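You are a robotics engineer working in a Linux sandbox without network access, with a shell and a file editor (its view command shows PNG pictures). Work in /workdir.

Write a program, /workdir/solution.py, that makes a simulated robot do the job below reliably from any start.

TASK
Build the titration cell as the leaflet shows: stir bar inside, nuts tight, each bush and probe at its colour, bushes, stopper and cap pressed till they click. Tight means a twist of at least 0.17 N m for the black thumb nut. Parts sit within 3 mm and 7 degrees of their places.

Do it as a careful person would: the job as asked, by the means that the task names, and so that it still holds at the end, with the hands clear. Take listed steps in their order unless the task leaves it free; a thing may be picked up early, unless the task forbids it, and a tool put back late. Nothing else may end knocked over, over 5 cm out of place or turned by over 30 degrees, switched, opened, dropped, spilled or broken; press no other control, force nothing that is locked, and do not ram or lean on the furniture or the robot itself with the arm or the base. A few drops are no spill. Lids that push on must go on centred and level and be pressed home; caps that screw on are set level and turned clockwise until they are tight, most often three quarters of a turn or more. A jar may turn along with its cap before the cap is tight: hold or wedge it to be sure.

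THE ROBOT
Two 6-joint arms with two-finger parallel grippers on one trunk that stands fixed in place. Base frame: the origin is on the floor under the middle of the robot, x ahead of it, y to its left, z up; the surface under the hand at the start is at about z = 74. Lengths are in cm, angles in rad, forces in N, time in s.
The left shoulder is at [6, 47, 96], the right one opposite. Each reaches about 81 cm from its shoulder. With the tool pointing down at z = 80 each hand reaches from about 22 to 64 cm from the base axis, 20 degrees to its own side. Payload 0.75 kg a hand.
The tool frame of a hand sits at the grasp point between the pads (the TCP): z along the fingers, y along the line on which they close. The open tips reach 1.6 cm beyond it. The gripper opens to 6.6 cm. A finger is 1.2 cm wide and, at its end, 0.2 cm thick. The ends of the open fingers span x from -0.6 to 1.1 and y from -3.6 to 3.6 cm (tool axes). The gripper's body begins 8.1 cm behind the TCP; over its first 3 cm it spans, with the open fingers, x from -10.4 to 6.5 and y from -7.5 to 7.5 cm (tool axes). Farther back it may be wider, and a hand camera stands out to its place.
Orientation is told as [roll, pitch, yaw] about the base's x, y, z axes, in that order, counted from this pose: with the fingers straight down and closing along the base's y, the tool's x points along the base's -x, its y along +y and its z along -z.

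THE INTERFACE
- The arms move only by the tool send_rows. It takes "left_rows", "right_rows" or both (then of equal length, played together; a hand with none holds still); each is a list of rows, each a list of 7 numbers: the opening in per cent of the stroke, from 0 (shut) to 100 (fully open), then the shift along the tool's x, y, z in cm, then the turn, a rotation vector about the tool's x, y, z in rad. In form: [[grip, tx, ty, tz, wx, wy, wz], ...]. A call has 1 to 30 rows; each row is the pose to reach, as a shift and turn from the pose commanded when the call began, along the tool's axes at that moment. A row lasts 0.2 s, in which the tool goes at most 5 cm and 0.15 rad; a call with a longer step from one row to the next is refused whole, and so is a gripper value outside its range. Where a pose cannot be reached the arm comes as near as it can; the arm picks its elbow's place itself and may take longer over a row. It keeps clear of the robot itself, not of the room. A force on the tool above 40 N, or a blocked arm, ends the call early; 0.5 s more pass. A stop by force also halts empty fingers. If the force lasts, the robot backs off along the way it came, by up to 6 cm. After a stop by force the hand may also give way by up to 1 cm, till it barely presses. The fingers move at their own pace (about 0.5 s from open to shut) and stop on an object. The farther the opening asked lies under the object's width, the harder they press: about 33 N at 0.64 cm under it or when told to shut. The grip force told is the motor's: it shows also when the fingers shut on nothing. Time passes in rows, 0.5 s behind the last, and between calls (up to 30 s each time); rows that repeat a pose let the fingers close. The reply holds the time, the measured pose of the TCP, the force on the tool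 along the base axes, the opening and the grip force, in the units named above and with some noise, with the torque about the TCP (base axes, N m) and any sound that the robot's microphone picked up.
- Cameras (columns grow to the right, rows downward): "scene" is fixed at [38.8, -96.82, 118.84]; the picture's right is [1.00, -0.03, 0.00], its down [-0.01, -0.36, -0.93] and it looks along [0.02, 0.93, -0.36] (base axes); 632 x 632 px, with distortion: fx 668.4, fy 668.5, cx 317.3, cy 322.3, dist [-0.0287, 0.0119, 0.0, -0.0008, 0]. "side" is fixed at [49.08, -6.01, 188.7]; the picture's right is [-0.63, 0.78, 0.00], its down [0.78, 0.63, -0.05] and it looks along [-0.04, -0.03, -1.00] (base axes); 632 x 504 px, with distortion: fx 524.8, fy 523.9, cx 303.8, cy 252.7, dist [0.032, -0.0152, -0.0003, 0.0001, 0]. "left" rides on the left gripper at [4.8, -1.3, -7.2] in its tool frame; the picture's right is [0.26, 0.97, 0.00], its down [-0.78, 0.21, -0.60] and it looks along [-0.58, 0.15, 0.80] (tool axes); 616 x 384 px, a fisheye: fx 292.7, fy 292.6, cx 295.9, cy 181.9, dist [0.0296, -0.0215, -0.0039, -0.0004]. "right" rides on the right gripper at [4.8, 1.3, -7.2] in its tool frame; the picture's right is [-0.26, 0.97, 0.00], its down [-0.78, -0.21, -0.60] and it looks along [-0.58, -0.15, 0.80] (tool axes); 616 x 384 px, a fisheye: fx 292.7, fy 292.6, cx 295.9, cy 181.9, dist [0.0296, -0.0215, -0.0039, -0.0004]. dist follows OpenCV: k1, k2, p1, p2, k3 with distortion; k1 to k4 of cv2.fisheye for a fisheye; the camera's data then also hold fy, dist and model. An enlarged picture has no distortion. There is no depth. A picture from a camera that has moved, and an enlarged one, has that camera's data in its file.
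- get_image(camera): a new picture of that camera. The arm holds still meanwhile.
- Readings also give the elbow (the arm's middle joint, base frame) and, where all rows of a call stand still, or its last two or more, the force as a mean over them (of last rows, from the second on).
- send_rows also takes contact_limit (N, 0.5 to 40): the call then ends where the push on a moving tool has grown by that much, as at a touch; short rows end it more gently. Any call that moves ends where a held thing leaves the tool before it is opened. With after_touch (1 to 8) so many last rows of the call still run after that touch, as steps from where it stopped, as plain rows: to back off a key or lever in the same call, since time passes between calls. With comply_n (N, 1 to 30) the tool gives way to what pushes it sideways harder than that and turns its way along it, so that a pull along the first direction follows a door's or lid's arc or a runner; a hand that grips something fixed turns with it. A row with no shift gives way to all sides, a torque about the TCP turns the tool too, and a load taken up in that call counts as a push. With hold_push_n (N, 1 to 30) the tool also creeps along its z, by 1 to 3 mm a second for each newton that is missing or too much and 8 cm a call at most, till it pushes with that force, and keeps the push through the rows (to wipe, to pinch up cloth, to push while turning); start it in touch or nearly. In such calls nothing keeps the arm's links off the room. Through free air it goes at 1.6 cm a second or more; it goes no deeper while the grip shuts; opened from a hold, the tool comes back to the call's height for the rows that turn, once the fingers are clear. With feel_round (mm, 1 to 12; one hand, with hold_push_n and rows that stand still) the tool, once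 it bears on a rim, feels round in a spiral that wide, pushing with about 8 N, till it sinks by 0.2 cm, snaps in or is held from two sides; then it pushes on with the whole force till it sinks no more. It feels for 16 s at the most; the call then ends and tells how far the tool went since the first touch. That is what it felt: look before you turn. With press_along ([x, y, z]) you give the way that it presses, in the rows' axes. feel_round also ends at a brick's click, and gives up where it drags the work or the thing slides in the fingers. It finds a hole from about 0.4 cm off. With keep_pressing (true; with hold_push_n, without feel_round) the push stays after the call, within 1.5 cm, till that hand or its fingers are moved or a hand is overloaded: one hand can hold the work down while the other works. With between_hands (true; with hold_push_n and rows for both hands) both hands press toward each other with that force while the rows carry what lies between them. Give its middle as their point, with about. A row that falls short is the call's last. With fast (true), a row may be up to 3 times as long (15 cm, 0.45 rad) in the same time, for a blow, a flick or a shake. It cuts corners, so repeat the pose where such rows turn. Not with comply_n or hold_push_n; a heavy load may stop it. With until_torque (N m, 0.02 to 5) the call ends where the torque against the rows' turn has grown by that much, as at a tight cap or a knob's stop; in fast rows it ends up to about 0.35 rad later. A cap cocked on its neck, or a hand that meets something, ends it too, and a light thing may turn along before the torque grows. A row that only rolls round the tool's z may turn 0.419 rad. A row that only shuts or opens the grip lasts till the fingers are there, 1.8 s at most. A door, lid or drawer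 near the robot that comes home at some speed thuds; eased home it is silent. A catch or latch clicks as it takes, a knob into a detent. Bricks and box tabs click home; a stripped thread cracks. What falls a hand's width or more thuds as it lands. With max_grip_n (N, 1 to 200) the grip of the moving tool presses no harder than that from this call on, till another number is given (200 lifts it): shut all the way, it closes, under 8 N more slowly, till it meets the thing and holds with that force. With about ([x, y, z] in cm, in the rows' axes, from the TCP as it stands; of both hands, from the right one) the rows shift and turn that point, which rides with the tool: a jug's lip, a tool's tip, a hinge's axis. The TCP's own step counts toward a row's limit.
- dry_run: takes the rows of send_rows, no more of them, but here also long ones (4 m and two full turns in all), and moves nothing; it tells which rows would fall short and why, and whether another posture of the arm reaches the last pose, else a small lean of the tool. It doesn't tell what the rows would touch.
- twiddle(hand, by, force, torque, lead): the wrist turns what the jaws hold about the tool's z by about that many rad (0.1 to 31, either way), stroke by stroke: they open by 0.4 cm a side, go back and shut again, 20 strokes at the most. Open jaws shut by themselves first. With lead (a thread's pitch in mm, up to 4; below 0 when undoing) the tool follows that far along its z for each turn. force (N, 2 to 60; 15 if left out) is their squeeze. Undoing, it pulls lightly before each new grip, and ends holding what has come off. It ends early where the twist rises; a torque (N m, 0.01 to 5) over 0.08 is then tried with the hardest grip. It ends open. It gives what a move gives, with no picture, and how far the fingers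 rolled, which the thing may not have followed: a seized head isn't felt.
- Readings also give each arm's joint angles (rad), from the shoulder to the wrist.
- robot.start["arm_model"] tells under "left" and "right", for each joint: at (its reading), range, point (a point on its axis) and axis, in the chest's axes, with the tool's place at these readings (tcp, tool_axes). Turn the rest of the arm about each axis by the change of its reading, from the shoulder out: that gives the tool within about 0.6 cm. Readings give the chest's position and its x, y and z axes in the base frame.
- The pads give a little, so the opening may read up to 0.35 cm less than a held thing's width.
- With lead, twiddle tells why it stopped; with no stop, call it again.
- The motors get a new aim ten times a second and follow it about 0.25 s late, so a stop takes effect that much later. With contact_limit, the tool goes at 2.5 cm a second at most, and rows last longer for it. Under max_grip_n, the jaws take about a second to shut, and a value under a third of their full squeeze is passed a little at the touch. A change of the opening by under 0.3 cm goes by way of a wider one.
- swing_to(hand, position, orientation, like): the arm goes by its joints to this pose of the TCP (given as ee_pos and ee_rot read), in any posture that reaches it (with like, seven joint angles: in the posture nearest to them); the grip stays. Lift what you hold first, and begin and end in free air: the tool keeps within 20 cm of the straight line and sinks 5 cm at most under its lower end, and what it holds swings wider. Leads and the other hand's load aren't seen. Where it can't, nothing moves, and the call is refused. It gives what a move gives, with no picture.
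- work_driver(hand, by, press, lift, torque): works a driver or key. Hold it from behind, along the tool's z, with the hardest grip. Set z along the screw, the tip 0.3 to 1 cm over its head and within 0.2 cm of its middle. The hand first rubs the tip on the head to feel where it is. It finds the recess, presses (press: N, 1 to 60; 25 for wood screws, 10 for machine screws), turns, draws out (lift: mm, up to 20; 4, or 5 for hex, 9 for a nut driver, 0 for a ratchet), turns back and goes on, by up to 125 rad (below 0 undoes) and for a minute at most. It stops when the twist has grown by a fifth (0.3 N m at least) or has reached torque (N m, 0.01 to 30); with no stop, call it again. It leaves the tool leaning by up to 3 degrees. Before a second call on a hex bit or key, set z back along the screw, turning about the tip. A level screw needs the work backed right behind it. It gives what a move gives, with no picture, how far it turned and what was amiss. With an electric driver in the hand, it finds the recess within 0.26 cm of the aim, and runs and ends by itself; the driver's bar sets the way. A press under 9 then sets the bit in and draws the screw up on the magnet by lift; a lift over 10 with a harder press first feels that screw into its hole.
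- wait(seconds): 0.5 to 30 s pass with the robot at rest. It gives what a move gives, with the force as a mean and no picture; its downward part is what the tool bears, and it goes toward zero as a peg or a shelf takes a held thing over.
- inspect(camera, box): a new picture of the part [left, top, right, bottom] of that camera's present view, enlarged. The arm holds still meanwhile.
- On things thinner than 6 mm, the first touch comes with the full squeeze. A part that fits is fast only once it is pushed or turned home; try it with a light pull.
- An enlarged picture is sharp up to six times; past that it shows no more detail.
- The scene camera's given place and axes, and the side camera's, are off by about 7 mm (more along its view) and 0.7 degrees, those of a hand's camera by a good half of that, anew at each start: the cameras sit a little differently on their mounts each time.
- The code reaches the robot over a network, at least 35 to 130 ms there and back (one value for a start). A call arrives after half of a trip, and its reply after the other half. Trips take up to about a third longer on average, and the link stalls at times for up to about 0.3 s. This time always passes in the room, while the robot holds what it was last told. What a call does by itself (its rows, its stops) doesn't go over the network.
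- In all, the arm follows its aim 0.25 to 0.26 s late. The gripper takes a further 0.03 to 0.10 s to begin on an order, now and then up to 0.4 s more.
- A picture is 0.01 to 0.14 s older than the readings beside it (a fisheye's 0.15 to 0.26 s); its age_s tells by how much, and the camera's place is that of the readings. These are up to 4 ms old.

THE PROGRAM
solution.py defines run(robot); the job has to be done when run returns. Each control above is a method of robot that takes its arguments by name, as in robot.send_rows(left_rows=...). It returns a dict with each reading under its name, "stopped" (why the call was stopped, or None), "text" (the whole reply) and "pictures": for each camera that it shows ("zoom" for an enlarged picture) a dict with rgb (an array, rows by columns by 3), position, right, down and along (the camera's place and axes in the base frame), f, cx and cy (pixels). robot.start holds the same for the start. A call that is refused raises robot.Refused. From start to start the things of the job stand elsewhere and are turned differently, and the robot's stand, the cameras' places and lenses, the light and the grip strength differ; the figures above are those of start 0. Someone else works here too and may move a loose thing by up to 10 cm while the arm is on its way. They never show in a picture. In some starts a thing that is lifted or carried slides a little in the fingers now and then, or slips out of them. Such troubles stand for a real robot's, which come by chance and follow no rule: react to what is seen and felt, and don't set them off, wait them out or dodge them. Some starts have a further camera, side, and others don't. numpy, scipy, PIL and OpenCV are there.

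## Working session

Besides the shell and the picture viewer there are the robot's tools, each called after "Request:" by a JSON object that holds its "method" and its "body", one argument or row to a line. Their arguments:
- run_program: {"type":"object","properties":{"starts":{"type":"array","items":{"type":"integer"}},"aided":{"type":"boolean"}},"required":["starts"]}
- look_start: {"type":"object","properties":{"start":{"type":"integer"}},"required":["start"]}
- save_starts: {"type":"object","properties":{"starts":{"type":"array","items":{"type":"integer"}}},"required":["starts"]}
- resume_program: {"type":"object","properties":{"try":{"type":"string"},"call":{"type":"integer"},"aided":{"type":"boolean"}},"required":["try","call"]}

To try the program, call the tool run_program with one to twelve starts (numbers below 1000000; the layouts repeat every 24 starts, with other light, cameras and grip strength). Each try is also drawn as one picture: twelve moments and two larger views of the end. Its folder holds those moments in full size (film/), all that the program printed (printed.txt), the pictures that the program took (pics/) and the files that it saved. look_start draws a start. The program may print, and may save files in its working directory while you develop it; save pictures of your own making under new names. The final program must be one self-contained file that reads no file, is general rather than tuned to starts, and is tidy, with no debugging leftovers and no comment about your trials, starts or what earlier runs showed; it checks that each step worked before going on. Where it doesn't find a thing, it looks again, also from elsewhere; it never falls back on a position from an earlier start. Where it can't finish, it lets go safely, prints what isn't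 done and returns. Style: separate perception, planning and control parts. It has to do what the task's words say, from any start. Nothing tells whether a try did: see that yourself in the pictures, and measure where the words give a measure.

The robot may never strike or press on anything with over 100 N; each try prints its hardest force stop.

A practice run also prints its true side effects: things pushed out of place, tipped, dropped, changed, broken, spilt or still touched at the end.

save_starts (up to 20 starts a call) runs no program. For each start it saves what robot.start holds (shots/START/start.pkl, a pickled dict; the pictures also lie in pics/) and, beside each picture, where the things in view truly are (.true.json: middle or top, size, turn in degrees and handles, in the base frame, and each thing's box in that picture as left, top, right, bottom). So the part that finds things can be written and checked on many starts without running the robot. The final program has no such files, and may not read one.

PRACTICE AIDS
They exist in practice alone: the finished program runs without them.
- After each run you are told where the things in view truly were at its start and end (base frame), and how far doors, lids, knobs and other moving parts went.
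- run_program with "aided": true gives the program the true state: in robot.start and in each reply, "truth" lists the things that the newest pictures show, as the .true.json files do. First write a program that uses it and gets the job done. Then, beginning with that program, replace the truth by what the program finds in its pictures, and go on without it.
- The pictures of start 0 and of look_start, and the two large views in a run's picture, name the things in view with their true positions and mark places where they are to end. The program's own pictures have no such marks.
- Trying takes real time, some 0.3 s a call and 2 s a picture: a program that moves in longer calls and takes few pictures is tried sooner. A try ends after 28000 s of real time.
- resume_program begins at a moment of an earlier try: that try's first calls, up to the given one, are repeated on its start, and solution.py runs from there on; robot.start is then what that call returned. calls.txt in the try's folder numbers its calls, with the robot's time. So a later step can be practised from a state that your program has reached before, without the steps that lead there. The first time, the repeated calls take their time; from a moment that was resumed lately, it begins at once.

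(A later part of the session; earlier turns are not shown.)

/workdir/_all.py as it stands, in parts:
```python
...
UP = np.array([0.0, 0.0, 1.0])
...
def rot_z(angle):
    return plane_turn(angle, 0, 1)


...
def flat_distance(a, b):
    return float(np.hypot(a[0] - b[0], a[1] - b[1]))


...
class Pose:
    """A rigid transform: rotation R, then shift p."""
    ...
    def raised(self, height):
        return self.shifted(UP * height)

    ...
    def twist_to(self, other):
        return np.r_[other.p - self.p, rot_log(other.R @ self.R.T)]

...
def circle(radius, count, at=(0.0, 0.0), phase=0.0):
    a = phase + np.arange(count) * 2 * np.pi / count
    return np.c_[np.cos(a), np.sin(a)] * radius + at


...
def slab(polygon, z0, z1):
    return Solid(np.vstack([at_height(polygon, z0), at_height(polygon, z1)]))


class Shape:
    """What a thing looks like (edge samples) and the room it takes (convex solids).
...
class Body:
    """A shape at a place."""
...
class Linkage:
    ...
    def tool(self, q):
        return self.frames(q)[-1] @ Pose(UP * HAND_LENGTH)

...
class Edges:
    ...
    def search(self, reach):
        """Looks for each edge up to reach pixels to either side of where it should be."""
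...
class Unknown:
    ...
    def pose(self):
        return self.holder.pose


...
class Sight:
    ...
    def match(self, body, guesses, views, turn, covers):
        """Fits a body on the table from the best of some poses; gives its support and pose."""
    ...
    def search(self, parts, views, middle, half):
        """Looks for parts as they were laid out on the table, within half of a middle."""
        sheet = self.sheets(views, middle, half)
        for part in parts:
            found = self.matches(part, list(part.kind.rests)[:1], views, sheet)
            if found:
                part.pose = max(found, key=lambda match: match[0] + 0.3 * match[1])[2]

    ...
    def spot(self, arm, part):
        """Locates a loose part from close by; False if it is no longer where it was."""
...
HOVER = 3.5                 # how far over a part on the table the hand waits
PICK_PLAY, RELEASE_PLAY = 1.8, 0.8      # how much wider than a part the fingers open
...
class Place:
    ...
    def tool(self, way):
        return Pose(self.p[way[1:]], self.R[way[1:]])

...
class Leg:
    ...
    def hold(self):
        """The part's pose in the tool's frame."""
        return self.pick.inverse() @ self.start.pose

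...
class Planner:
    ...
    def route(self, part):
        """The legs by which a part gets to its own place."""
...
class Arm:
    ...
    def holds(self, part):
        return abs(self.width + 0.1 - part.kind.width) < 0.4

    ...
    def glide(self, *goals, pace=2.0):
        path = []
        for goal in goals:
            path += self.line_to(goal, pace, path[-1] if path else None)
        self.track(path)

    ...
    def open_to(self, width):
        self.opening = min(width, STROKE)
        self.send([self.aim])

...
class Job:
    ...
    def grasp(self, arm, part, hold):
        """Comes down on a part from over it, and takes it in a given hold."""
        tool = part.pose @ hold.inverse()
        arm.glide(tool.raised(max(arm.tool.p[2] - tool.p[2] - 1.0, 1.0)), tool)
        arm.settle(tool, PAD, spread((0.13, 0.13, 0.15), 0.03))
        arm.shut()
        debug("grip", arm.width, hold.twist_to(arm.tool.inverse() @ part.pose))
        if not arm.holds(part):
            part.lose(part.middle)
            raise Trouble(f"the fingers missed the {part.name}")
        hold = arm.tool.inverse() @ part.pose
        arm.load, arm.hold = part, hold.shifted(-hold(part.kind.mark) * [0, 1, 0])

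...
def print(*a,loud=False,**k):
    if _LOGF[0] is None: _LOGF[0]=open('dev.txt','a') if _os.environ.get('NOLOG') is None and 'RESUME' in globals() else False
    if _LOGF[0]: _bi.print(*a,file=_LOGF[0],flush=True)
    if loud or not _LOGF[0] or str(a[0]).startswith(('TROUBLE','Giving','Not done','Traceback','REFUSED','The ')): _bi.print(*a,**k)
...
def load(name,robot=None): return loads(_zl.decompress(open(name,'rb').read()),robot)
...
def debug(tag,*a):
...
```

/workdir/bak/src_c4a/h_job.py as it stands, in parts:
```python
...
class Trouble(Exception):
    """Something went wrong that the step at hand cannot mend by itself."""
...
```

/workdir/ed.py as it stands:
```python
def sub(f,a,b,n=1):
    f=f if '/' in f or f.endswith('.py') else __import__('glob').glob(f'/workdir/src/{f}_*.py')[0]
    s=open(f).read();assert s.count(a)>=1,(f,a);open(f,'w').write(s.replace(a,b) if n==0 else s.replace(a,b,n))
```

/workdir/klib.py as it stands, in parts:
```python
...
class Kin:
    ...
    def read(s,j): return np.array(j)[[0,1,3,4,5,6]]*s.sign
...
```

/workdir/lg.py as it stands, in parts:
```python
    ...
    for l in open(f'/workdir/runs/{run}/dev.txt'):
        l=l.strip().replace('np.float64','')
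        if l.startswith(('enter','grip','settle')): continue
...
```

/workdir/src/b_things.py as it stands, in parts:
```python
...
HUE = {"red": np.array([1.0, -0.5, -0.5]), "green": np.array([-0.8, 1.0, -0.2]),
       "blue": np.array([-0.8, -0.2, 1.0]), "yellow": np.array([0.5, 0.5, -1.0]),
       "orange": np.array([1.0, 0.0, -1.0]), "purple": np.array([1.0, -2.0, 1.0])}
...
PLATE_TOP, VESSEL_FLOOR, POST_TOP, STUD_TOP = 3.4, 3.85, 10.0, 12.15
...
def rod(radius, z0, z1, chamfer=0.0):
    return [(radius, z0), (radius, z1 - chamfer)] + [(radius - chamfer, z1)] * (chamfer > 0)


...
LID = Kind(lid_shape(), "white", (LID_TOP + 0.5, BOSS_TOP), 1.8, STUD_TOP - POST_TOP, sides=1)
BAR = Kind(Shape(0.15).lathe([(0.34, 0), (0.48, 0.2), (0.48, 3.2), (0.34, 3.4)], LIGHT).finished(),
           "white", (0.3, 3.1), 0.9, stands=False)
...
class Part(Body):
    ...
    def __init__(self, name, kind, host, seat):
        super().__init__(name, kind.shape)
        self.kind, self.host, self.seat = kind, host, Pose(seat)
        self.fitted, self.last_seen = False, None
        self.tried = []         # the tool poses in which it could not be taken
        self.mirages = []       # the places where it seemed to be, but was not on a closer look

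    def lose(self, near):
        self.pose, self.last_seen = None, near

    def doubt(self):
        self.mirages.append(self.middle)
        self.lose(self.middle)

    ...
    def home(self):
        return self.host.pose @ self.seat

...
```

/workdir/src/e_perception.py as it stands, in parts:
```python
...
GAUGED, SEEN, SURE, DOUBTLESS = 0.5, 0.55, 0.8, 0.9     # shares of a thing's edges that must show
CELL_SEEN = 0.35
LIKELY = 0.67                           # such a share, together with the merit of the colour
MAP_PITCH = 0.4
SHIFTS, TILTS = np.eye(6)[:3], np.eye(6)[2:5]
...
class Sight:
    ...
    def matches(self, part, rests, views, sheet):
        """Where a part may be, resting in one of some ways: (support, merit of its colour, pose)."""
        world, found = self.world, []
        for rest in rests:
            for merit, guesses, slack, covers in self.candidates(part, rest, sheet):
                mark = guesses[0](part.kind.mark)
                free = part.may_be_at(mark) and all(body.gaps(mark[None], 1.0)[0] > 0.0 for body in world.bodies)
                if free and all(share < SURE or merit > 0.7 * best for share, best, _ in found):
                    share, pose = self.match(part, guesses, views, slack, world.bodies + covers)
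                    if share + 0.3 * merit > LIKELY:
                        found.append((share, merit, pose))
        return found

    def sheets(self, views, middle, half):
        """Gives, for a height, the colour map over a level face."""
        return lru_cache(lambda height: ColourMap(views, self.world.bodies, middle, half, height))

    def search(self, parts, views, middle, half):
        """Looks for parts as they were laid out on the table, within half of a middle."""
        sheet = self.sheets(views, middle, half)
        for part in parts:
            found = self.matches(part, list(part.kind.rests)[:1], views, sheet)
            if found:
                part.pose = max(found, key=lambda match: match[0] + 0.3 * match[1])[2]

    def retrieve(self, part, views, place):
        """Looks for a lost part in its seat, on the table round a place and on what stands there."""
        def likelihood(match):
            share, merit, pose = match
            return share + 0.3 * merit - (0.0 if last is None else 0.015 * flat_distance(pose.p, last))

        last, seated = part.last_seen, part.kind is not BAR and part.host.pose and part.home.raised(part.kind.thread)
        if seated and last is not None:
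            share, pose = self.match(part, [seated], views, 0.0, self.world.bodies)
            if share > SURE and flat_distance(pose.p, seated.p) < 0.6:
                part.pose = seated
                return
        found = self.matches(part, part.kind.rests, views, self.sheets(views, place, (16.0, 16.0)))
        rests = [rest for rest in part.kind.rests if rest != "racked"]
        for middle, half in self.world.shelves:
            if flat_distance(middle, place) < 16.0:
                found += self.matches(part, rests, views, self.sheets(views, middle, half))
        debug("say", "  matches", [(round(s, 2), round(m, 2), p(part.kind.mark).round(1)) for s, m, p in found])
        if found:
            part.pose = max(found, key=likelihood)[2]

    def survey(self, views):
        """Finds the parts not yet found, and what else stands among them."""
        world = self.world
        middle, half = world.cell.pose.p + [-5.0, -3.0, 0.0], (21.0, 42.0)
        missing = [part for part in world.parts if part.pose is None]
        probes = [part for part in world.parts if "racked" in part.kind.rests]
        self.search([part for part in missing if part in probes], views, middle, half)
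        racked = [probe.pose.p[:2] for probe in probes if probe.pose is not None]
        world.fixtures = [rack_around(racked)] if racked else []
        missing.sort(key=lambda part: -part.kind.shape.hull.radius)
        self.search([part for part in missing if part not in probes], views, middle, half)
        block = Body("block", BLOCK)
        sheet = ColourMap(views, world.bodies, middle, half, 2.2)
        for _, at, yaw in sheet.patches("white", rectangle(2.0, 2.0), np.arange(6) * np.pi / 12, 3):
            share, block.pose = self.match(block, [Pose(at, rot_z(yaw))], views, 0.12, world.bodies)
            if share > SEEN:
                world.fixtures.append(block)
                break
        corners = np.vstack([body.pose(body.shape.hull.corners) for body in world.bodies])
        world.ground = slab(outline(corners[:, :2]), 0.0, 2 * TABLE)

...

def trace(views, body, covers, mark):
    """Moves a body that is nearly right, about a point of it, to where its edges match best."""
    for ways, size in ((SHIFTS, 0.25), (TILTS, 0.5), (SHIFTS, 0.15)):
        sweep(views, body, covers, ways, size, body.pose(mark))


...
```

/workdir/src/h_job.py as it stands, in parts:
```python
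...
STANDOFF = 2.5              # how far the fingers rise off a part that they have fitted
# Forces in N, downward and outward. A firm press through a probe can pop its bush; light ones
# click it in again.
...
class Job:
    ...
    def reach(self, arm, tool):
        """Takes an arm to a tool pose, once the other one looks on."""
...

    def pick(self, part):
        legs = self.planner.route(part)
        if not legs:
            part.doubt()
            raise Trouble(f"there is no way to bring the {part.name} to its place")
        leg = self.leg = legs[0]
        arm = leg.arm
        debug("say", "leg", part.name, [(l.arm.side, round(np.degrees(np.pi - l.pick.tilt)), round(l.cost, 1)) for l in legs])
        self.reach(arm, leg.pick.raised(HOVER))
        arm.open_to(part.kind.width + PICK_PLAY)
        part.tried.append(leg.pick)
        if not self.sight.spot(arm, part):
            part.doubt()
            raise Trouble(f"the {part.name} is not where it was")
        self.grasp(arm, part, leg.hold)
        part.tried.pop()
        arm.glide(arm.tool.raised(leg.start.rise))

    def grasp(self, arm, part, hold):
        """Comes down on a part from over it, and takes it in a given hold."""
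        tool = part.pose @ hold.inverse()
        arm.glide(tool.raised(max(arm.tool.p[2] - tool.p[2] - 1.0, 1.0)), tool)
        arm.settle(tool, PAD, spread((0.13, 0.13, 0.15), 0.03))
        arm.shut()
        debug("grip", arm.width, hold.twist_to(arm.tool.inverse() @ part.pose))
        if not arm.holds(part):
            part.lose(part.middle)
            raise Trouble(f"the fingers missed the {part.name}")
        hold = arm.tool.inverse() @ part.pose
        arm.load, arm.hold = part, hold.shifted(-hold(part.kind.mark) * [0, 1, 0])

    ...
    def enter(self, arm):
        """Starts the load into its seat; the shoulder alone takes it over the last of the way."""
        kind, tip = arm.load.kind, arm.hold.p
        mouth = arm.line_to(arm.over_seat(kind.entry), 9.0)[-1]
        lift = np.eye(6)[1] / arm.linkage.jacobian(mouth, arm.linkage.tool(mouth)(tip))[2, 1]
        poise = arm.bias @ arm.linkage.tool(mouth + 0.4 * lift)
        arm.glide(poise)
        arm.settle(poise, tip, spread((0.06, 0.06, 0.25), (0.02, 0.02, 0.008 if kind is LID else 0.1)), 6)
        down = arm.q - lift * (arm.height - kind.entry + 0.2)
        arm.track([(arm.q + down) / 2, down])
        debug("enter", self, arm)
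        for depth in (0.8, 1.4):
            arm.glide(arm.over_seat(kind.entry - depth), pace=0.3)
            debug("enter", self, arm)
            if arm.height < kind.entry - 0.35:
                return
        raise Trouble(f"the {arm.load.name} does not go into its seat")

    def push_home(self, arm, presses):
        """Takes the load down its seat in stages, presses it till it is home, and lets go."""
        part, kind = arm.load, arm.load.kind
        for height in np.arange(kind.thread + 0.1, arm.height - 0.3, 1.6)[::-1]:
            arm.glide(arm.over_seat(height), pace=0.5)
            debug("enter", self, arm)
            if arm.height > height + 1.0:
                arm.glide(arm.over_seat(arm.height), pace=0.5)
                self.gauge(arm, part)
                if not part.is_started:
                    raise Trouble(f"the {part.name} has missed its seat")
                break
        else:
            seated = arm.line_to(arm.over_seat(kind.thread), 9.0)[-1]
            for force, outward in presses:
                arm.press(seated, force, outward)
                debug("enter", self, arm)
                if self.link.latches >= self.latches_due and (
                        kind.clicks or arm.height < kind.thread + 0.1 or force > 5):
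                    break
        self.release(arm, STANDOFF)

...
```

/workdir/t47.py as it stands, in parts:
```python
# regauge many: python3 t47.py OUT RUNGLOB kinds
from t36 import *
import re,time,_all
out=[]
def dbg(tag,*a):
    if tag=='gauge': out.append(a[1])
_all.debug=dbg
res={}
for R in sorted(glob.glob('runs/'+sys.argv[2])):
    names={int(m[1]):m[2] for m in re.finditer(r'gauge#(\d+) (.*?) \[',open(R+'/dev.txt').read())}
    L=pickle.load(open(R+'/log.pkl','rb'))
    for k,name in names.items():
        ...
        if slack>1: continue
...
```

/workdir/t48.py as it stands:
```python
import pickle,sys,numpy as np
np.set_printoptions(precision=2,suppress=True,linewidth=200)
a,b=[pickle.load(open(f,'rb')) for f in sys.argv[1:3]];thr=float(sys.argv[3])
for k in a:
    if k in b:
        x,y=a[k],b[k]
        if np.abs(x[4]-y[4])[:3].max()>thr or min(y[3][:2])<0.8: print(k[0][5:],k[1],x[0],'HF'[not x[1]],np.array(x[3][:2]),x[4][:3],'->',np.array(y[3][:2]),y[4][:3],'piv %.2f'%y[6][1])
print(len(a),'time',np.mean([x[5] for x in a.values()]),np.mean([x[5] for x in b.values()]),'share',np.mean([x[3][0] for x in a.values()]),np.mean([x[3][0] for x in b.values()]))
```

View /workdir/v/a.png

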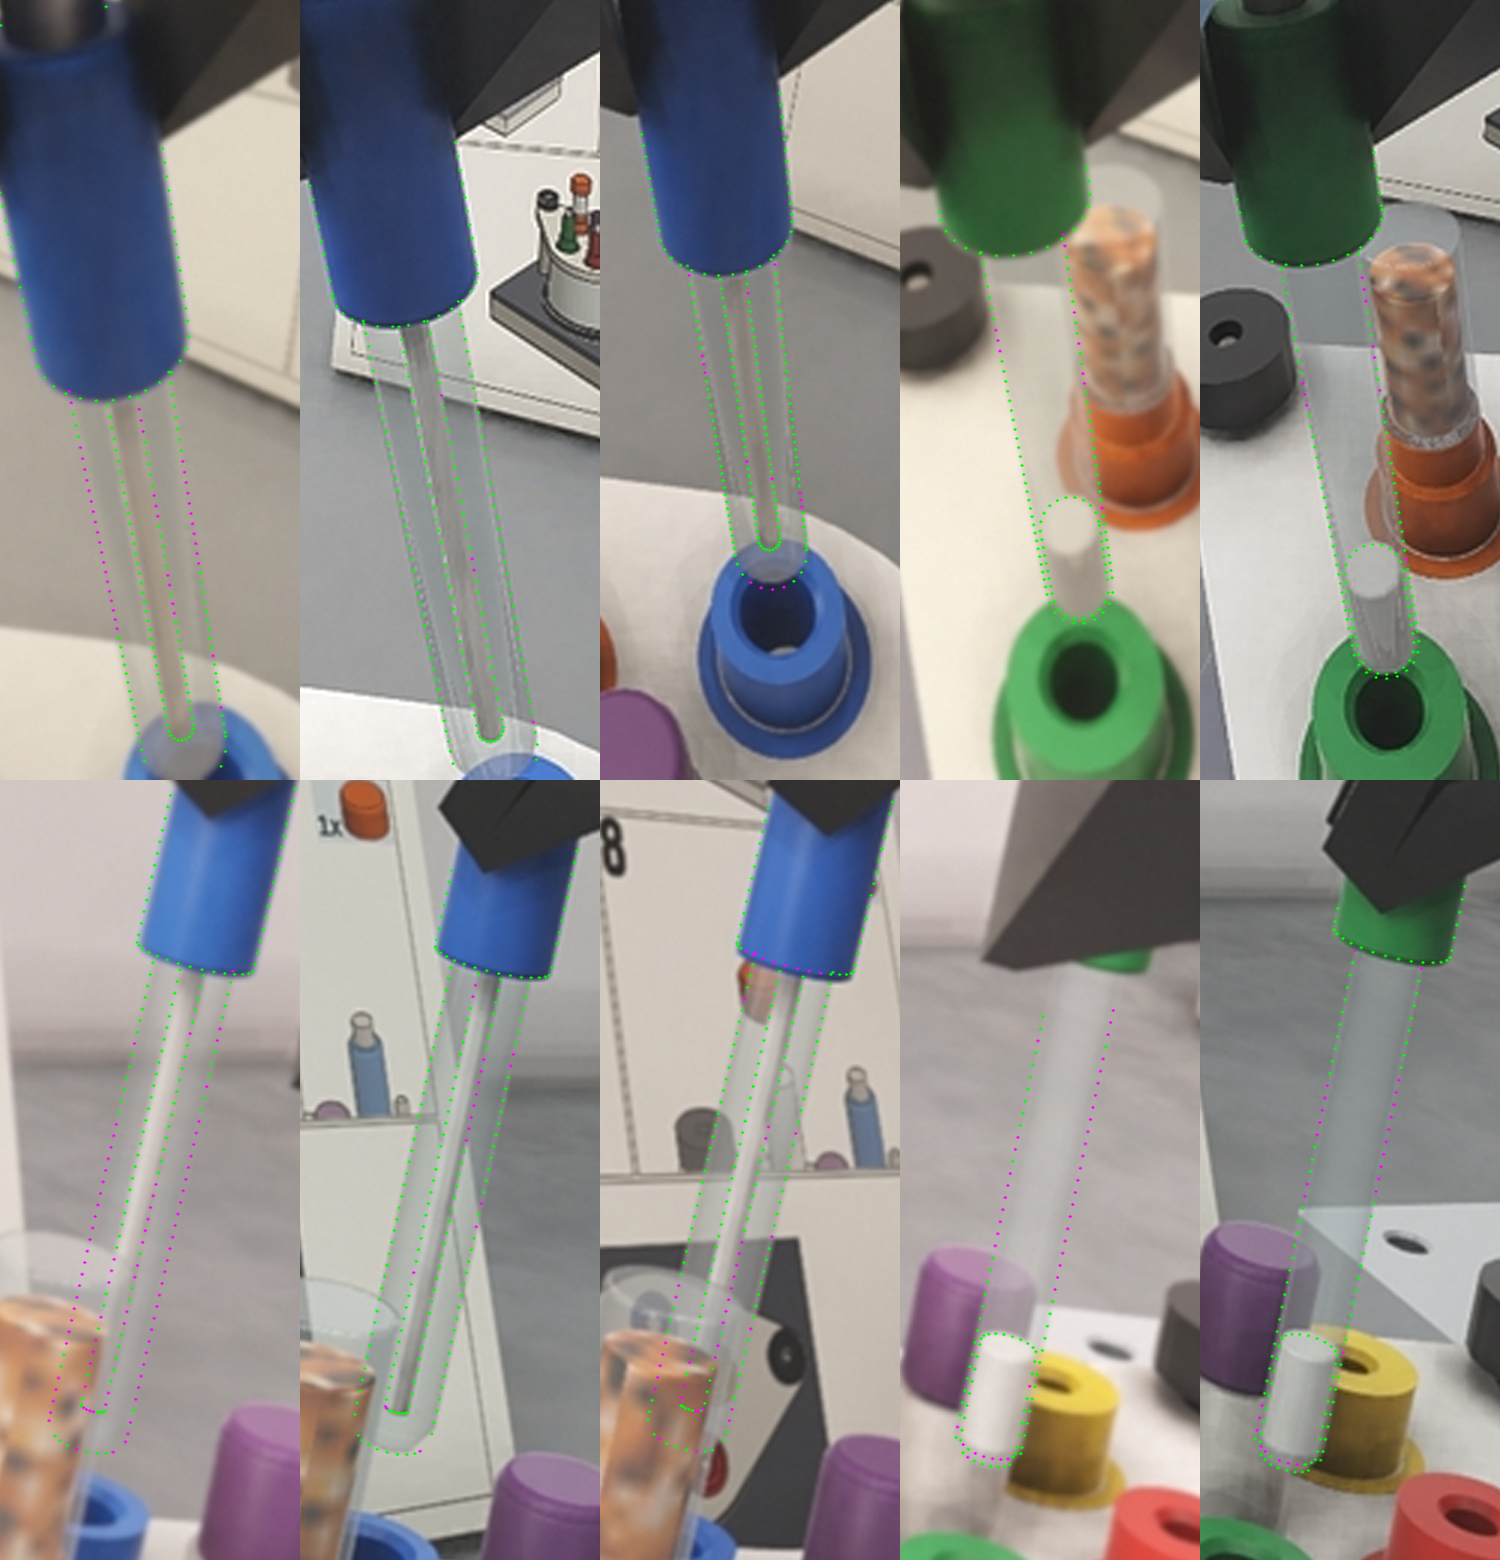

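```bash
cd /workdir && cat > /tmp/e.py <<'E'
from ed import sub
sub('b','core=rod(0.34, 0.1, 1.3)','core=rod(0.3, 0.1, 1.2)')
sub('b','shaft + 3.5), HUE["orange"], ends=(False, True), solid=False)','shaft + 3.5), HUE["orange"], ends=(False, True))')
E
python3 /tmp/e.py; export OMP_NUM_THREADS=1; cp /tmp/p_new.pkl /tmp/p_new1.pkl; time (timeout 570 python3 t47.py /tmp/p_new.pkl '027_*' probe H & sleep 3; timeout 570 python3 t47.py /tmp/f_new.pkl '027_start1*' 'probe|cap' F; wait); python3 t48.py /tmp/p_old.pkl /tmp/p_new.pkl 0.06;  python3 t48.py /tmp/f_new.pkl /tmp/f_new.pkl 0.04 | cut -c1-75
```

```text
027_start1 44 green probe H [0.87 0.8 ] [-0.34  0.11  7.5 ] -> [0.77 0.81] [-0.34  0.1   7.48] piv 0.00
027_start10 38 blue probe H [0.65 0.85] [-1.08 -0.53  7.37] -> [0.93 0.88] [-0.09 -0.06  7.35] piv -0.03
027_start10 40 blue probe H [0.72 0.86] [-0.56 -0.28  7.12] -> [0.93 0.88] [-0.05 -0.06  7.17] piv 0.00
027_start10 41 blue probe H [0.72 0.86] [1.16 0.6  7.63] -> [0.95 0.88] [0.66 0.27 7.57] piv -0.01
027_start12 40 green probe H [0.88 0.8 ] [-0.13 -0.21  7.53] -> [0.76 0.82] [-0.14 -0.23  7.53] piv 0.00
027_start12 46 red probe H [0.73 0.79] [ 0.1  -0.03  7.32] -> [0.86 0.8 ] [-0.08 -0.18  7.32] piv -0.01
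027_start13 38 blue probe H [0.7  0.83] [0.07 0.21 7.03] -> [0.76 0.85] [-0.05  0.07  7.03] piv -0.02
027_start13 41 green probe H [0.71 0.82] [0.26 0.02 7.72] -> [0.69 0.83] [0.25 0.03 7.73] piv -0.02
027_start13 44 yellow probe H [0.91 0.76] [-0.02  0.07  7.2 ] -> [0.91 0.79] [-0.02  0.07  7.2 ] piv 0.00
027_start13 47 red probe H [0.91 0.77] [ 0.05 -0.02  7.  ] -> [0.9  0.78] [ 0.05 -0.01  7.  ] piv -0.01
027_start14 45 green probe H [0.92 0.78] [-0.08 -0.11  7.26] -> [0.83 0.8 ] [-0.09 -0.11  7.25] piv 0.01
027_start14 48 yellow probe H [0.96 0.76] [-0.15 -0.12  7.43] -> [0.96 0.77] [-0.15 -0.12  7.43] piv 0.01
027_start14 51 red probe H [0.91 0.78] [-0.12 -0.16  6.94] -> [0.9  0.78] [-0.12 -0.16  6.94] piv 0.02
027_start15 37 blue probe H [0.91 0.84] [-0.11 -0.03  7.33] -> [0.86 0.87] [-0.01 -0.08  7.05] piv -0.01
027_start6 39 blue probe H [0.73 0.82] [-0.62 -0.49  7.42] -> [0.89 0.84] [-0.03 -0.06  7.48] piv -0.00
027_start7 37 blue probe H [0.74 0.83] [-0.97 -0.67  7.85] -> [0.85 0.86] [0.03 0.06 7.77] piv -0.00
47 time 3.113829497787235 4.98260174848936 share 0.8819209062688834 0.8925639172245459
027_start10 46 green probe F [0.75 0.9 ] [-0.04 -0.06  0.21] -> [0.75 0.9 ]
027_start10 47 green probe F [0.74 0.9 ] [-0.06  0.03  0.1 ] -> [0.74 0.9 ]
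027_start12 47 red probe F [0.75 0.86] [0.08 0.19 0.06] -> [0.75 0.86] [0.0
027_start13 42 green probe F [0.58 0.85] [0.13 0.04 0.08] -> [0.58 0.85] [0
027_start14 46 green probe F [0.77 0.84] [ 0.04 -0.13  0.14] -> [0.77 0.84]
027_start14 49 yellow probe F [0.99 0.77] [ 0.01 -0.03 -0.05] -> [0.99 0.77
027_start14 52 red probe F [0.66 0.8 ] [ 0.23 -0.1  -0.07] -> [0.66 0.8 ] [
027_start14 57 cap F [0.95 0.75] [-0.01  0.   -0.01] -> [0.95 0.75] [-0.01 
41 time 3.2179178391463394 3.2179178391463394 share 0.8877574709584655 0.88
real	4m9.939s
user	6m21.666s
sys	0m12.448s
```

```bash
cd /workdir && cat > /tmp/e.py <<'E'
from ed import sub
sub('b','core=rod(0.3, 0.1, 1.2)','core=rod(0.35, 0.1, 1.25)')
sub('b','''SOCKET = Shape(''','''VESSEL = Shape(solids=[slab(circle(5.0, 16), PLATE_TOP, POST_TOP)])
SOCKET = Shape(''')
sub('e','''    @property
    def shelves(self):''','''    def covers(self, part):
        """What may hide a part at its seat; what reaches through the lid is too faint to go by."""
        vessel = [Body("vessel", VESSEL, self.cell.pose)] * (part.host is not self.cell)
        return [body for body in self.bodies if body is not part] + vessel

    @property
    def shelves(self):''')
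sub('e','''        covers = [other for other in self.world.bodies if other is not part] + [body]
''','''        covers = [*self.world.covers(part), body]
''')
sub('e','self.match(part, [seated], views, 0.0, self.world.bodies)','self.match(part, [seated], views, 0.0, self.world.covers(part))')
E
python3 /tmp/e.py; export OMP_NUM_THREADS=1; cp /tmp/f_new.pkl /tmp/f_old.pkl; time (timeout 570 python3 t47.py /tmp/p_new.pkl '027_*' 'green probe' H & sleep 3; timeout 570 python3 t47.py /tmp/f_new.pkl '027_start1*' 'probe|cap' F; wait); python3 t48.py /tmp/p_old.pkl /tmp/p_new.pkl 0.0;  python3 t48.py /tmp/f_old.pkl /tmp/f_new.pkl 0.04 | cut -c1-175
```

```text
027_start1 44 green probe H [0.87 0.8 ] [-0.34  0.11  7.5 ] -> [0.85 0.81] [-0.33  0.11  7.53] piv -0.00
027_start10 45 green probe H [0.94 0.86] [-0.08 -0.03  7.44] -> [0.92 0.87] [-0.07 -0.03  7.46] piv -0.02
027_start12 40 green probe H [0.88 0.8 ] [-0.13 -0.21  7.53] -> [0.86 0.82] [-0.13 -0.22  7.53] piv -0.00
027_start13 41 green probe H [0.71 0.82] [0.26 0.02 7.72] -> [0.76 0.83] [0.23 0.02 7.65] piv -0.01
027_start14 45 green probe H [0.92 0.78] [-0.08 -0.11  7.26] -> [0.9 0.8] [-0.08 -0.11  7.28] piv 0.01
027_start15 40 green probe H [0.92 0.84] [-0.14 -0.1   7.17] -> [0.89 0.85] [-0.15 -0.1   7.17] piv 0.00
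027_start6 43 green probe H [0.93 0.83] [-0.05 -0.04  7.49] -> [0.91 0.83] [-0.06 -0.04  7.5 ] piv -0.01
027_start7 42 green probe H [0.96 0.85] [-0.13 -0.32  7.64] -> [0.95 0.85] [-0.14 -0.33  7.71] piv 0.02
47 time 3.113829497787235 5.982024110499999 share 0.8819209062688834 0.8807291743706259
027_start1 45 green probe F [0.81 0.83] [ 0.09 -0.09  0.  ] -> [0.96 0.83] [-0.01 -0.03  0.  ] piv 0.00
027_start10 46 green probe F [0.75 0.9 ] [-0.04 -0.06  0.21] -> [0.93 0.9 ] [-0.06 -0.04 -0.  ] piv 0.00
027_start10 47 green probe F [0.74 0.9 ] [-0.06  0.03  0.1 ] -> [0.96 0.9 ] [-0.05  0.03 -0.  ] piv 0.00
027_start12 47 red probe F [0.75 0.86] [0.08 0.19 0.06] -> [0.8  0.87] [0.09 0.17 0.06] piv 0.00
027_start13 42 green probe F [0.58 0.85] [0.13 0.04 0.08] -> [0.92 0.85] [ 0.01 -0.05 -0.03] piv 0.00
027_start13 48 red probe F [0.82 0.8 ] [ 0.07 -0.   -0.05] -> [0.92 0.83] [ 0.01 -0.06 -0.05] piv 0.00
027_start14 46 green probe F [0.77 0.84] [ 0.04 -0.13  0.14] -> [0.96 0.84] [-0.06 -0.06 -0.03] piv 0.00
027_start14 49 yellow probe F [0.99 0.77] [ 0.01 -0.03 -0.05] -> [0.99 0.78] [ 0.   -0.03 -0.05] piv 0.00
027_start14 52 red probe F [0.66 0.8 ] [ 0.23 -0.1  -0.07] -> [0.68 0.82] [ 0.16 -0.15 -0.07] piv 0.00
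027_start14 57 cap F [0.95 0.75] [-0.01  0.   -0.01] -> [0.95 0.75] [-0.01  0.   -0.01] piv 0.00
027_start15 41 green probe F [0.91 0.87] [ 0.03 -0.06 -0.01] -> [0.96 0.87] [-0.02 -0.09 -0.01] piv 0.00
41 time 3.2179178391463394 3.3897375680975608 share 0.8877574709584655 0.9340897121477487
real	2m41.587s
user	3m14.127s
sys	0m10.128s
```

```bash
cd /workdir && python3 - <<'E'
import pickle,glob,re
for R in sorted(glob.glob('runs/027_*')):
    L=pickle.load(open(R+'/log.pkl','rb'));ys=[];lid=None
    for e in L:
        if 'r' in e:
            for x in e['r'].get('truth') or []:
                if 'dosing' in x['name'] and (not ys or abs(ys[-1][1]-x['yaw'])>2): ys.append((e['n'],x['yaw'],e['where'][-3]))
                if x['name'].endswith('lid'): lid=x['yaw']
    t=open(R+'/dev.txt').read();t=t[t.index('leg red probe'):]
    print(R[5:],'lid',lid,ys,re.search(r'enter h.*?\]',t)[0])
print(x)
E
```

```text
027_start1 lid -90.0 [(1, -65.0, 'find_cell'), (850, -35.0, 'cross'), (855, -38.0, 'track')] enter h 5.70 [ 0.02  0.05 -0.34 -0.39  1.78]
027_start10 lid -90.0 [(1, -124.0, 'find_cell'), (766, -84.0, 'cross')] enter h 5.71 [ 0.02 -0.14  0.07 -0.31  1.54]
027_start12 lid -90.0 [(1, -97.0, 'find_cell'), (714, -68.0, 'cross')] enter h 5.75 [-0.04 -0.03 -0.09  0.27  0.44]
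027_start13 lid -90.0 [(1, -116.0, 'find_cell'), (669, -88.0, 'cross'), (675, -91.0, 'track')] enter h 5.79 [-0.08 -0.15 -0.35  0.16 -0.24]
027_start14 lid -90.0 [(1, -126.0, 'find_cell'), (769, -123.0, 'cross'), (773, -120.0, 'track')] enter h 5.52 [ 0.02 -0.05 -0.01  0.19  0.89]
027_start15 lid -90.0 [(1, -114.0, 'find_cell'), (707, -60.0, 'cross')] enter h 5.62 [-0.02 -0.    0.11 -0.19  1.14]
027_start6 lid -90.0 [(1, -59.0, 'find_cell'), (753, 2.0, 'cross'), (760, -1.0, 'track')] enter h 5.68 [ 0.01 -0.08 -0.5  -0.43  1.26]
027_start7 lid -90.0 [(1, -92.0, 'find_cell'), (686, -87.0, 'cross'), (691, -92.0, 'track'), (693, -89.0, 'track')] enter h 5.65 [ 0.02 -0.03 -0.09  0.16 -0.41]
{'name': 'purple stopper', 'centre': [48.0, 0.0, 87.1], 'size': [1.6, 1.6, 3.0], 'yaw': -150.0, 'tilt': 0, 'foot_top_z': [85.6, 88.6]}
```

```bash
cd /workdir && cat > /tmp/e.py <<'E'
from ed import sub
sub('e','''        turn = 0.1 if part.kind.sides or part.pose.tilt > 0.5 else 0.0
''','''        turn = 0.1 if part.pose.tilt > 0.5 else part.kind.spin_slack
''')
sub('e','''        if kind is LID:
            yaws, headings, slack = np.arange(36) * np.pi / 18, [0.0, np.pi], 0.08
''','''        if kind is LID:
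            yaws, headings, slack = np.arange(36) * np.pi / 18, [0.0, np.pi], kind.spin_slack
''')
sub('e','''headings, slack = [0.0], 0.35 * (kind.sides > 0)''','''headings, slack = [0.0], kind.spin_slack''')
sub('b','''        self.mark = UP * np.mean(self.band)
''','''        self.mark = UP * np.mean(self.band)
        self.spin_slack = {0: 0.0, 1: 0.09, 6: 0.35}[self.sides]    # how far a look may err in spin
''')
sub('h','''        self.grasp(arm, part, leg.hold)
        part.tried.pop()
        arm.glide(arm.tool.raised(leg.start.rise))
''','''        if np.linalg.norm(leg.start.pose.twist_to(part.pose)[3:]) < 0.15:
            self.grasp(arm, part, leg.hold)
            arm.glide(arm.tool.raised(leg.start.rise))
        part.tried.pop()
''')
E
python3 /tmp/e.py; grep -n "tried" src/*
```

```text
src/b_things.py:171:        self.tried = []         # the tool poses in which it could not be taken
src/f_planning.py:259:        for tool in part.tried:
src/h_job.py:214:        part.tried.append(leg.pick)
src/h_job.py:221:        part.tried.pop()
```

```bash
cd /workdir && cat > /tmp/e.py <<'E'
from ed import sub
s=open('src/h_job.py').read()
a=s.index("    def pick(self, part):")
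b=s.index("    def grasp(self, arm, part, hold):")
s=s[:a]+'''    def pick(self, part):
        leg = self.approach(part)
        if np.linalg.norm(leg.start.pose.twist_to(part.pose)[3:]) > 0.15:
            leg = self.approach(part)
        part.tried.append(leg.pick)
        self.grasp(leg.arm, part, leg.hold)
        part.tried.pop()
        leg.arm.glide(leg.arm.tool.raised(leg.start.rise))

    def approach(self, part):
        """Plans a part's way, takes a hand over it and looks at it closely; gives the first leg."""
        legs = self.planner.route(part)
        if not legs:
            part.doubt()
            raise Trouble(f"there is no way to bring the {part.name} to its place")
        leg = self.leg = legs[0]
        debug("say", "leg", part.name, [(l.arm.side, round(np.degrees(np.pi - l.pick.tilt)), round(l.cost, 1)) for l in legs])
        self.reach(leg.arm, leg.pick.raised(HOVER))
        leg.arm.open_to(part.kind.width + PICK_PLAY)
        if not self.sight.spot(leg.arm, part):
            part.tried.append(leg.pick)
            part.doubt()
            raise Trouble(f"the {part.name} is not where it was")
        return leg

'''+s[b:]
open('src/h_job.py','w').write(s)
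sub('h','''        kind, tip = arm.load.kind, arm.hold.p
        mouth =''','''        part, kind = arm.load, arm.load.kind
        if part.misses > 1:
            arm.hold = arm.hold @ Pose(rot_z(2.4 * part.misses) @ [SEARCH_RADIUS, 0, 0])
        tip = arm.hold.p
        mouth =''')
sub('h','''        raise Trouble(f"the {arm.load.name} does not go into its seat")''','''        part.misses += 1
        raise Trouble(f"the {part.name} does not go into its seat")''')
sub('h','''# Forces in N, downward''','''SEARCH_RADIUS = 0.12        # how far round its aim a part is tried that keeps missing its seat
# Forces in N, downward''')
sub('b','''        self.fitted, self.last_seen = False, None
''','''        self.fitted, self.last_seen = False, None
        self.misses = 0         # how often it would not go into its seat
''')
E
python3 /tmp/e.py; grep -h -B1 "found stir bar" runs/02[4-9]*/dev.txt | grep -v '^--' | sed 's/np.float64//g; s/array//g' | cut -c1-250 | paste - - | cut -c1-260; python3 lg.py 029_start1 | cut -c1-900
```

```text
   grip 0.8 [ 0.115  0.034 -0.019 -0.009  0.003  0.001]	  found stir bar (([65.56,  6.96, 74.46]), 1.57)
TROUBLE there is no way to bring the stir bar to its place	  found stir bar (([ 76.98, -10.73,  74.46]), 1.57)
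TROUBLE there is no way to bring the stir bar to its place	  found stir bar (([ 76.29, -12.35,  74.46]), 1.57)
TROUBLE there is no way to bring the stir bar to its place	  found stir bar (([ 75.41, -15.92,  74.46]), 1.57)
TROUBLE there is no way to bring the stir bar to its place	  found stir bar (([ 76.25, -12.05,  74.46]), 1.57)
TROUBLE there is no way to bring the stir bar to its place	  found stir bar (([ 75.62, -15.04,  74.46]), 1.57)
TROUBLE there is no way to bring the stir bar to its place	  found stir bar (([ 76.57, -10.83,  74.46]), 1.57)
   grip 0.83 [ 0.071  0.059 -0.029 -0.005 -0.004  0.002]	  found stir bar (([48.48,  9.16, 78.31]), 1.57)
   grip 0.79 [ 0.044  0.008 -0.093  0.     0.004 -0.002]	  found stir bar (([48.32, -9.7 , 78.31]), 1.57)
   grip 0.8 [ 0.032 -0.004  0.075 -0.002  0.005  0.005]	  found stir bar (([54.02,  0.95, 78.31]), 1.57)
  matches [(0.62, (0.74), ([58.9, -4.2, 78.3])), (0.6, (0.54), ([51.8, -1.3, 77.9]))]	  found stir bar (([58.87, -4.16, 78.33]), 1.57)
  matches [(0.62, (0.87), ([ 48.8, -10.2,  78.3]))]	  found stir bar (([ 48.8 , -10.21,  78.33]), 1.57)
  matches []	  found stir bar None
  matches [(0.56, (0.76), ([48.3,  0.8, 78.3])), (0.56, (0.1), ([44.2,  2.7, 78.3]))]	  found stir bar (([48.25,  0.81, 78.33]), 1.57)
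  matches [(0.67, (0.86), ([48.7, -9. , 78.3])), (0.62, (0.28), ([42.1, -6.2, 77.9]))]	  found stir bar (([48.72, -8.99, 78.33]), 1.57)
  matches [(0.63, (0.78), ([58.6, -4.2, 78.3])), (0.6, (0.5), ([51.8, -1.1, 77.9]))]	  found stir bar (([58.64, -4.18, 78.33]), 1.57)
  matches [(0.61, (0.57), ([49.5, -9.7, 78.3])), (0.48, (0.64), ([ 43.5, -19.3,  77.9]))]	  found stir bar (([49.46, -9.73, 78.33]), 1.57)
  matches [(0.58, (0.34), ([61.2, -4.8, 74.5])), (0.59, (0.77), ([53.4,  0.3, 78.3]))]	  found stir bar (([53.39,  0.34, 78.33]), 1.57)
  matches [(0.93, (0.71), ([30.6,  9.1, 74.5]))]	  found stir bar (([30.56,  9.07, 74.48]), 1.57)
  matches [(0.53, (0.83), ([48.1,  0.1, 78.3]))]	  found stir bar (([48.1 ,  0.06, 78.33]), 1.57)
  matches [(0.81, (0.77), ([ 67.8, -19.7,  74.5])), (0.53, (0.72), ([69.4,  3.1, 74.5])), (0.74, (0.54), ([ 53.9, -10.5,  78.3]))]	  found stir bar (([ 53.91, -10.48,  78.33]), 1.57)
  matches [(0.56, (0.82), ([48.4,  9.5, 78.3]))]	  found stir bar (([48.45,  9.5 , 78.33]), 1.57)
  matches [(0.64, (0.75), ([48.6, -9.5, 78.3])), (0.52, (0.68), ([ 43. , -18.8,  77.9]))]	  found stir bar (([48.6 , -9.52, 78.33]), 1.57)
  matches [(0.49, (0.84), ([48.2,  0.1, 78.3]))]	  found stir bar (([48.19,  0.07, 78.33]), 1.57)
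  matches [(0.78, (0.71), ([42.6, -2.7, 74.5])), (0.98, (0.33), ([55.1,  4.1, 74.5]))]	  found stir bar (([55.06,  4.06, 74.48]), 1.57)
  matches [(0.89, (0.71), ([42.5, -2.6, 74.5]))]	  found stir bar (([42.51, -2.61, 74.48]), 1.57)
  matches [(0.57, (0.61), ([58.7, -4.1, 78.3]))]	  found stir bar (([58.67, -4.09, 78.33]), 1.57)
  matches [(0.64, (0.74), ([ 48.9, -10.3,  78.3]))]	  found stir bar (([ 48.94, -10.28,  78.33]), 1.57)
  matches [(0.61, (0.81), ([53.9, -0.1, 78.3]))]	  found stir bar (([53.87, -0.11, 78.33]), 1.57)
  matches [(0.63, (0.88), ([48.7, -9. , 78.3]))]	  found stir bar (([48.66, -8.95, 78.33]), 1.57)
## 029_start1
cell 0.79 [56.95 -5.54 74. ] [58] | sb L20+R35 | sb R35 s2:0.00 !! the stir bar is not where it was matches [(0.78, (0.71), array([42.6, -2.7, 74.5])), (0.98, (0.33), array([55.1, 4.1, 74.5]))] found stir bar (array([55.06, 4.06, 74.48]), 1.57) !! there is no way to bring the stir bar to its place matches [(0.89, (0.71), array([42.5, -2.6, 74.5]))] found stir bar (array([42.51, -2.61, 74.48]), 1.57) | sb R28 matches [(0.57, (0.61), array([58.7, -4.1, 78.3]))] found stir bar (array([58.67, -4.09, 78.33]), 1.57) [130] | l L48 [163] | ltn L42 at z0.61 T0 [192] | rtn L20+R28 | rtn R28 at z0.60 T0 [247] height 0.59 height 0.62 friction left [0.07 0. 0. 0.02 0. 0.11] tw 6@-40 8@-47 11@-53 10@-60 16@-66 14@-72 85.7 tw 18@-73 24@-75 18@-78 28@-78 25@-79 12@-79 85.7 tw 10@-79 14@-79 23@-80 30@-81 26@-81 8@-82 85.7 tw 16@-82 9@-82 22@-82 24@-82 31@-83 85.7 [523] height 0.0 friction right [0.05 0. 
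```

```bash
cd /workdir && cat > /tmp/e.py <<'E'
from ed import sub
s=open('src/e_perception.py').read()
a=s.index("    def retrieve(self, part, views, place):")
b=s.index("    def survey(self, views):")
s=s[:a]+'''    def in_seat(self, part, views):
        """The pose of a part if it shows in its own place, else None."""
        if part.kind is BAR:
            return likeliest(self.matches(part, ["lying"], views, self.sheets(views, *self.world.shelves[0])))
        seated = part.home.raised(part.kind.thread)
        share, pose = self.match(part, [seated], views, 0.0, self.world.covers(part))
        return seated if share > SURE and flat_distance(pose.p, seated.p) < 0.6 else None

    def retrieve(self, part, views, place):
        """Looks for a lost part in its seat, on the table round a place and on what stands there."""
        if part.last_seen is not None and part.host.pose and flat_distance(part.last_seen, part.home.p) < 4.0:
            part.pose = self.in_seat(part, views)
            if part.pose:
                return
        found = self.matches(part, part.kind.rests, views, self.sheets(views, place, (16.0, 16.0)))
        rests = [rest for rest in part.kind.rests if rest != "racked"]
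        for middle, half in self.world.shelves:
            if flat_distance(middle, place) < 16.0:
                found += self.matches(part, rests, views, self.sheets(views, middle, half))
        debug("say", "  matches", [(round(s, 2), round(m, 2), p(part.kind.mark).round(1)) for s, m, p in found])
        part.pose = likeliest(found, part.last_seen)

'''+s[b:]
s=s.replace('''            found = self.matches(part, list(part.kind.rests)[:1], views, sheet)
            if found:
                part.pose = max(found, key=lambda match: match[0] + 0.3 * match[1])[2]
''','''            part.pose = likeliest(self.matches(part, list(part.kind.rests)[:1], views, sheet))
''')
s=s.replace('''                    if share + 0.3 * merit > LIKELY:''','''                    if share + COLOUR_WEIGHT * merit > LIKELY:''')
s=s.replace('''LIKELY = 0.67                           # such a share, together with the merit of the colour
''','''LIKELY, COLOUR_WEIGHT = 0.67, 0.3       # such a share together with the merit of the colour
''')
s=s.replace('''def trace(views, body, covers, mark):''','''def likeliest(matches, near=None):
    """The pose of the best of some matches, those near a point coming first; None for none."""
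    def likelihood(match):
        share, merit, pose = match
        return share + COLOUR_WEIGHT * merit - (0.0 if near is None else 0.015 * flat_distance(pose.p, near))

    return max(matches, key=likelihood)[2] if matches else None


def trace(views, body, covers, mark):''')
open('src/e_perception.py','w').write(s)
sub('h','''        if not arm.holds(part):
            part.lose(part.middle)
''','''        if not arm.holds(part):
            part.doubt()
''')
E
python3 /tmp/e.py; cat t42.py; export OMP_NUM_THREADS=1; time timeout 550 python3 t42.py runs/025_start8/state_0116.bin 2>&1 | tail -30
```

```text
"""kinematic mock: runs the job's control code from a state, with gauges and spots stubbed, to catch crashes"""
from dev import *
import traceback,_all
class Mock:
    class Refused(Exception): pass
    def __init__(s,job):
        s.job=job;s.n=0;s.aim={a.side:a.aim.copy() for a in job.arms};s.w={a.side:a.width for a in job.arms};s.log=[]
    def reply(s):
        r=dict(stopped=None,heard=None,text='')
        for a in s.job.arms:
            q=s.aim[a.side];t=a.linkage.tool(q)
            r[a.side+'_ee_pos']=t.p;r[a.side+'_ee_rot']=Rotation.from_matrix(t.R@HAND_DOWN).as_euler('xyz')
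            r[a.side+'_joint angles']=np.insert(q*a.signs,2,0);r[a.side+'_gripper_width']=s.w[a.side];r[a.side+'_wrist_torque']=np.array([0,0,0.4*(a.opening==0)]);r[a.side+'_ft_force']=np.zeros(3)
        s.n+=1;s.log.append(dict(r=r));return r
    def send_rows(s,**k):
        for a in s.job.arms:
            rows=k.get(a.side+'_rows')
            if rows:
                t=a.linkage.tool(s.aim[a.side])@Pose(rows[-1][1:4],rot_exp(np.array(rows[-1][4:])))
                s.aim[a.side]=a.linkage.solve(t.p,t.R,s.aim[a.side]);s.w[a.side]=rows[-1][0]*STROKE/100 or s.part.kind.width-0.1
        return s.reply()
    def swing_to(s,hand,position,orientation,like):
        a=s.job.arms[hand=='right'];s.aim[hand]=np.delete(like,2)*a.signs;return s.reply()
    def wait(s,**k): return s.reply()
if __name__=='__main__':
    job=load(sys.argv[1]);m=Mock(job);job.robot=m;job.link.robot=m
    for a in job.arms: a.__dict__.setdefault('is_adrift',False);a.offsets=a.offsets*0
    job.sight.gauge=lambda *a:True;job.sight.spot=lambda *a:True
    _all.snap=lambda *a:0
    for nut in job.world.steps[2]: nut.pose=nut.home.raised(0.62);m.part=nut
    job.clamp(*job.world.steps[2]);print('ok',m.n)
  height 0.62
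  height 0.62
  friction right [0. 0. 0. 0. 0. 0.]
  tw 40@ 40@ 40@ 
  height 0.0
  friction right [0. 0. 0. 0. 0. 0.]
  tw 40@ 40@ 40@ 
ok 189
real	0m14.058s
user	0m12.073s
sys	0m1.508s
```

```bash
cd /workdir && cat t35.py; cat t41.py; ls runs/029_start1/*.bin runs/027_start10/*.bin | grep -v gauge | tr '\n' ' '
```

```text
from dev import *
import time
job=load(sys.argv[1]);P={p.name:p for p in job.world.parts};part=P[sys.argv[2]];part.pose=None
print(part.last_seen);t=time.time()
job.sight.retrieve(part,job.views,np.array([*part.last_seen[:2],TABLE]));print(time.time()-t,part.pose and part.middle)
sheet([draw(v,[part] if part.pose else [],job.world.bodies,k=1.5,flip=True) for v in job.views],'v/a.png',2)
from dev import *
import time
for f in sys.argv[1:]:
    job=load(f);t=time.time()
    job.sight.survey([placed(v) for v in job.views])
    print(f,round(time.time()-t),[p.name for p in job.world.parts if p.pose is None],[b.name for b in job.world.fixtures],flush=True)
runs/027_start10/explore.bin runs/027_start10/find_0085.bin runs/027_start10/find_0801.bin runs/027_start10/state_0059.bin runs/027_start10/state_0085.bin runs/027_start10/state_0116.bin runs/027_start10/state_0248.bin runs/027_start10/state_0372.bin runs/027_start10/state_0410.bin runs/027_start10/state_0467.bin runs/027_start10/state_0493.bin runs/027_start10/state_0527.bin runs/027_start10/state_0556.bin runs/027_start10/state_0580.bin runs/027_start10/state_0611.bin runs/027_start10/state_0682.bin runs/027_start10/state_0726.bin runs/027_start10/state_0755.bin runs/027_start10/state_0784.bin runs/027_start10/state_0839.bin runs/029_start1/explore.bin runs/029_start1/find_0094.bin runs/029_start1/find_0104.bin runs/029_start1/find_0130.bin runs/029_start1/state_0058.bin runs/029_start1/state_0130.bin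 runs/029_start1/state_0163.bin runs/029_start1/state_0192.bin runs/029_start1/state_0247.bin runs/029_start1/state_0523.bin runs/029_start1/state_0632.bin runs/029_start1/state_0664.bin runs/029_start1/state_0691.bin runs/029_start1/state_0721.bin runs/029_start1/state_0850.bin runs/029_start1/state_0878.bin 
```

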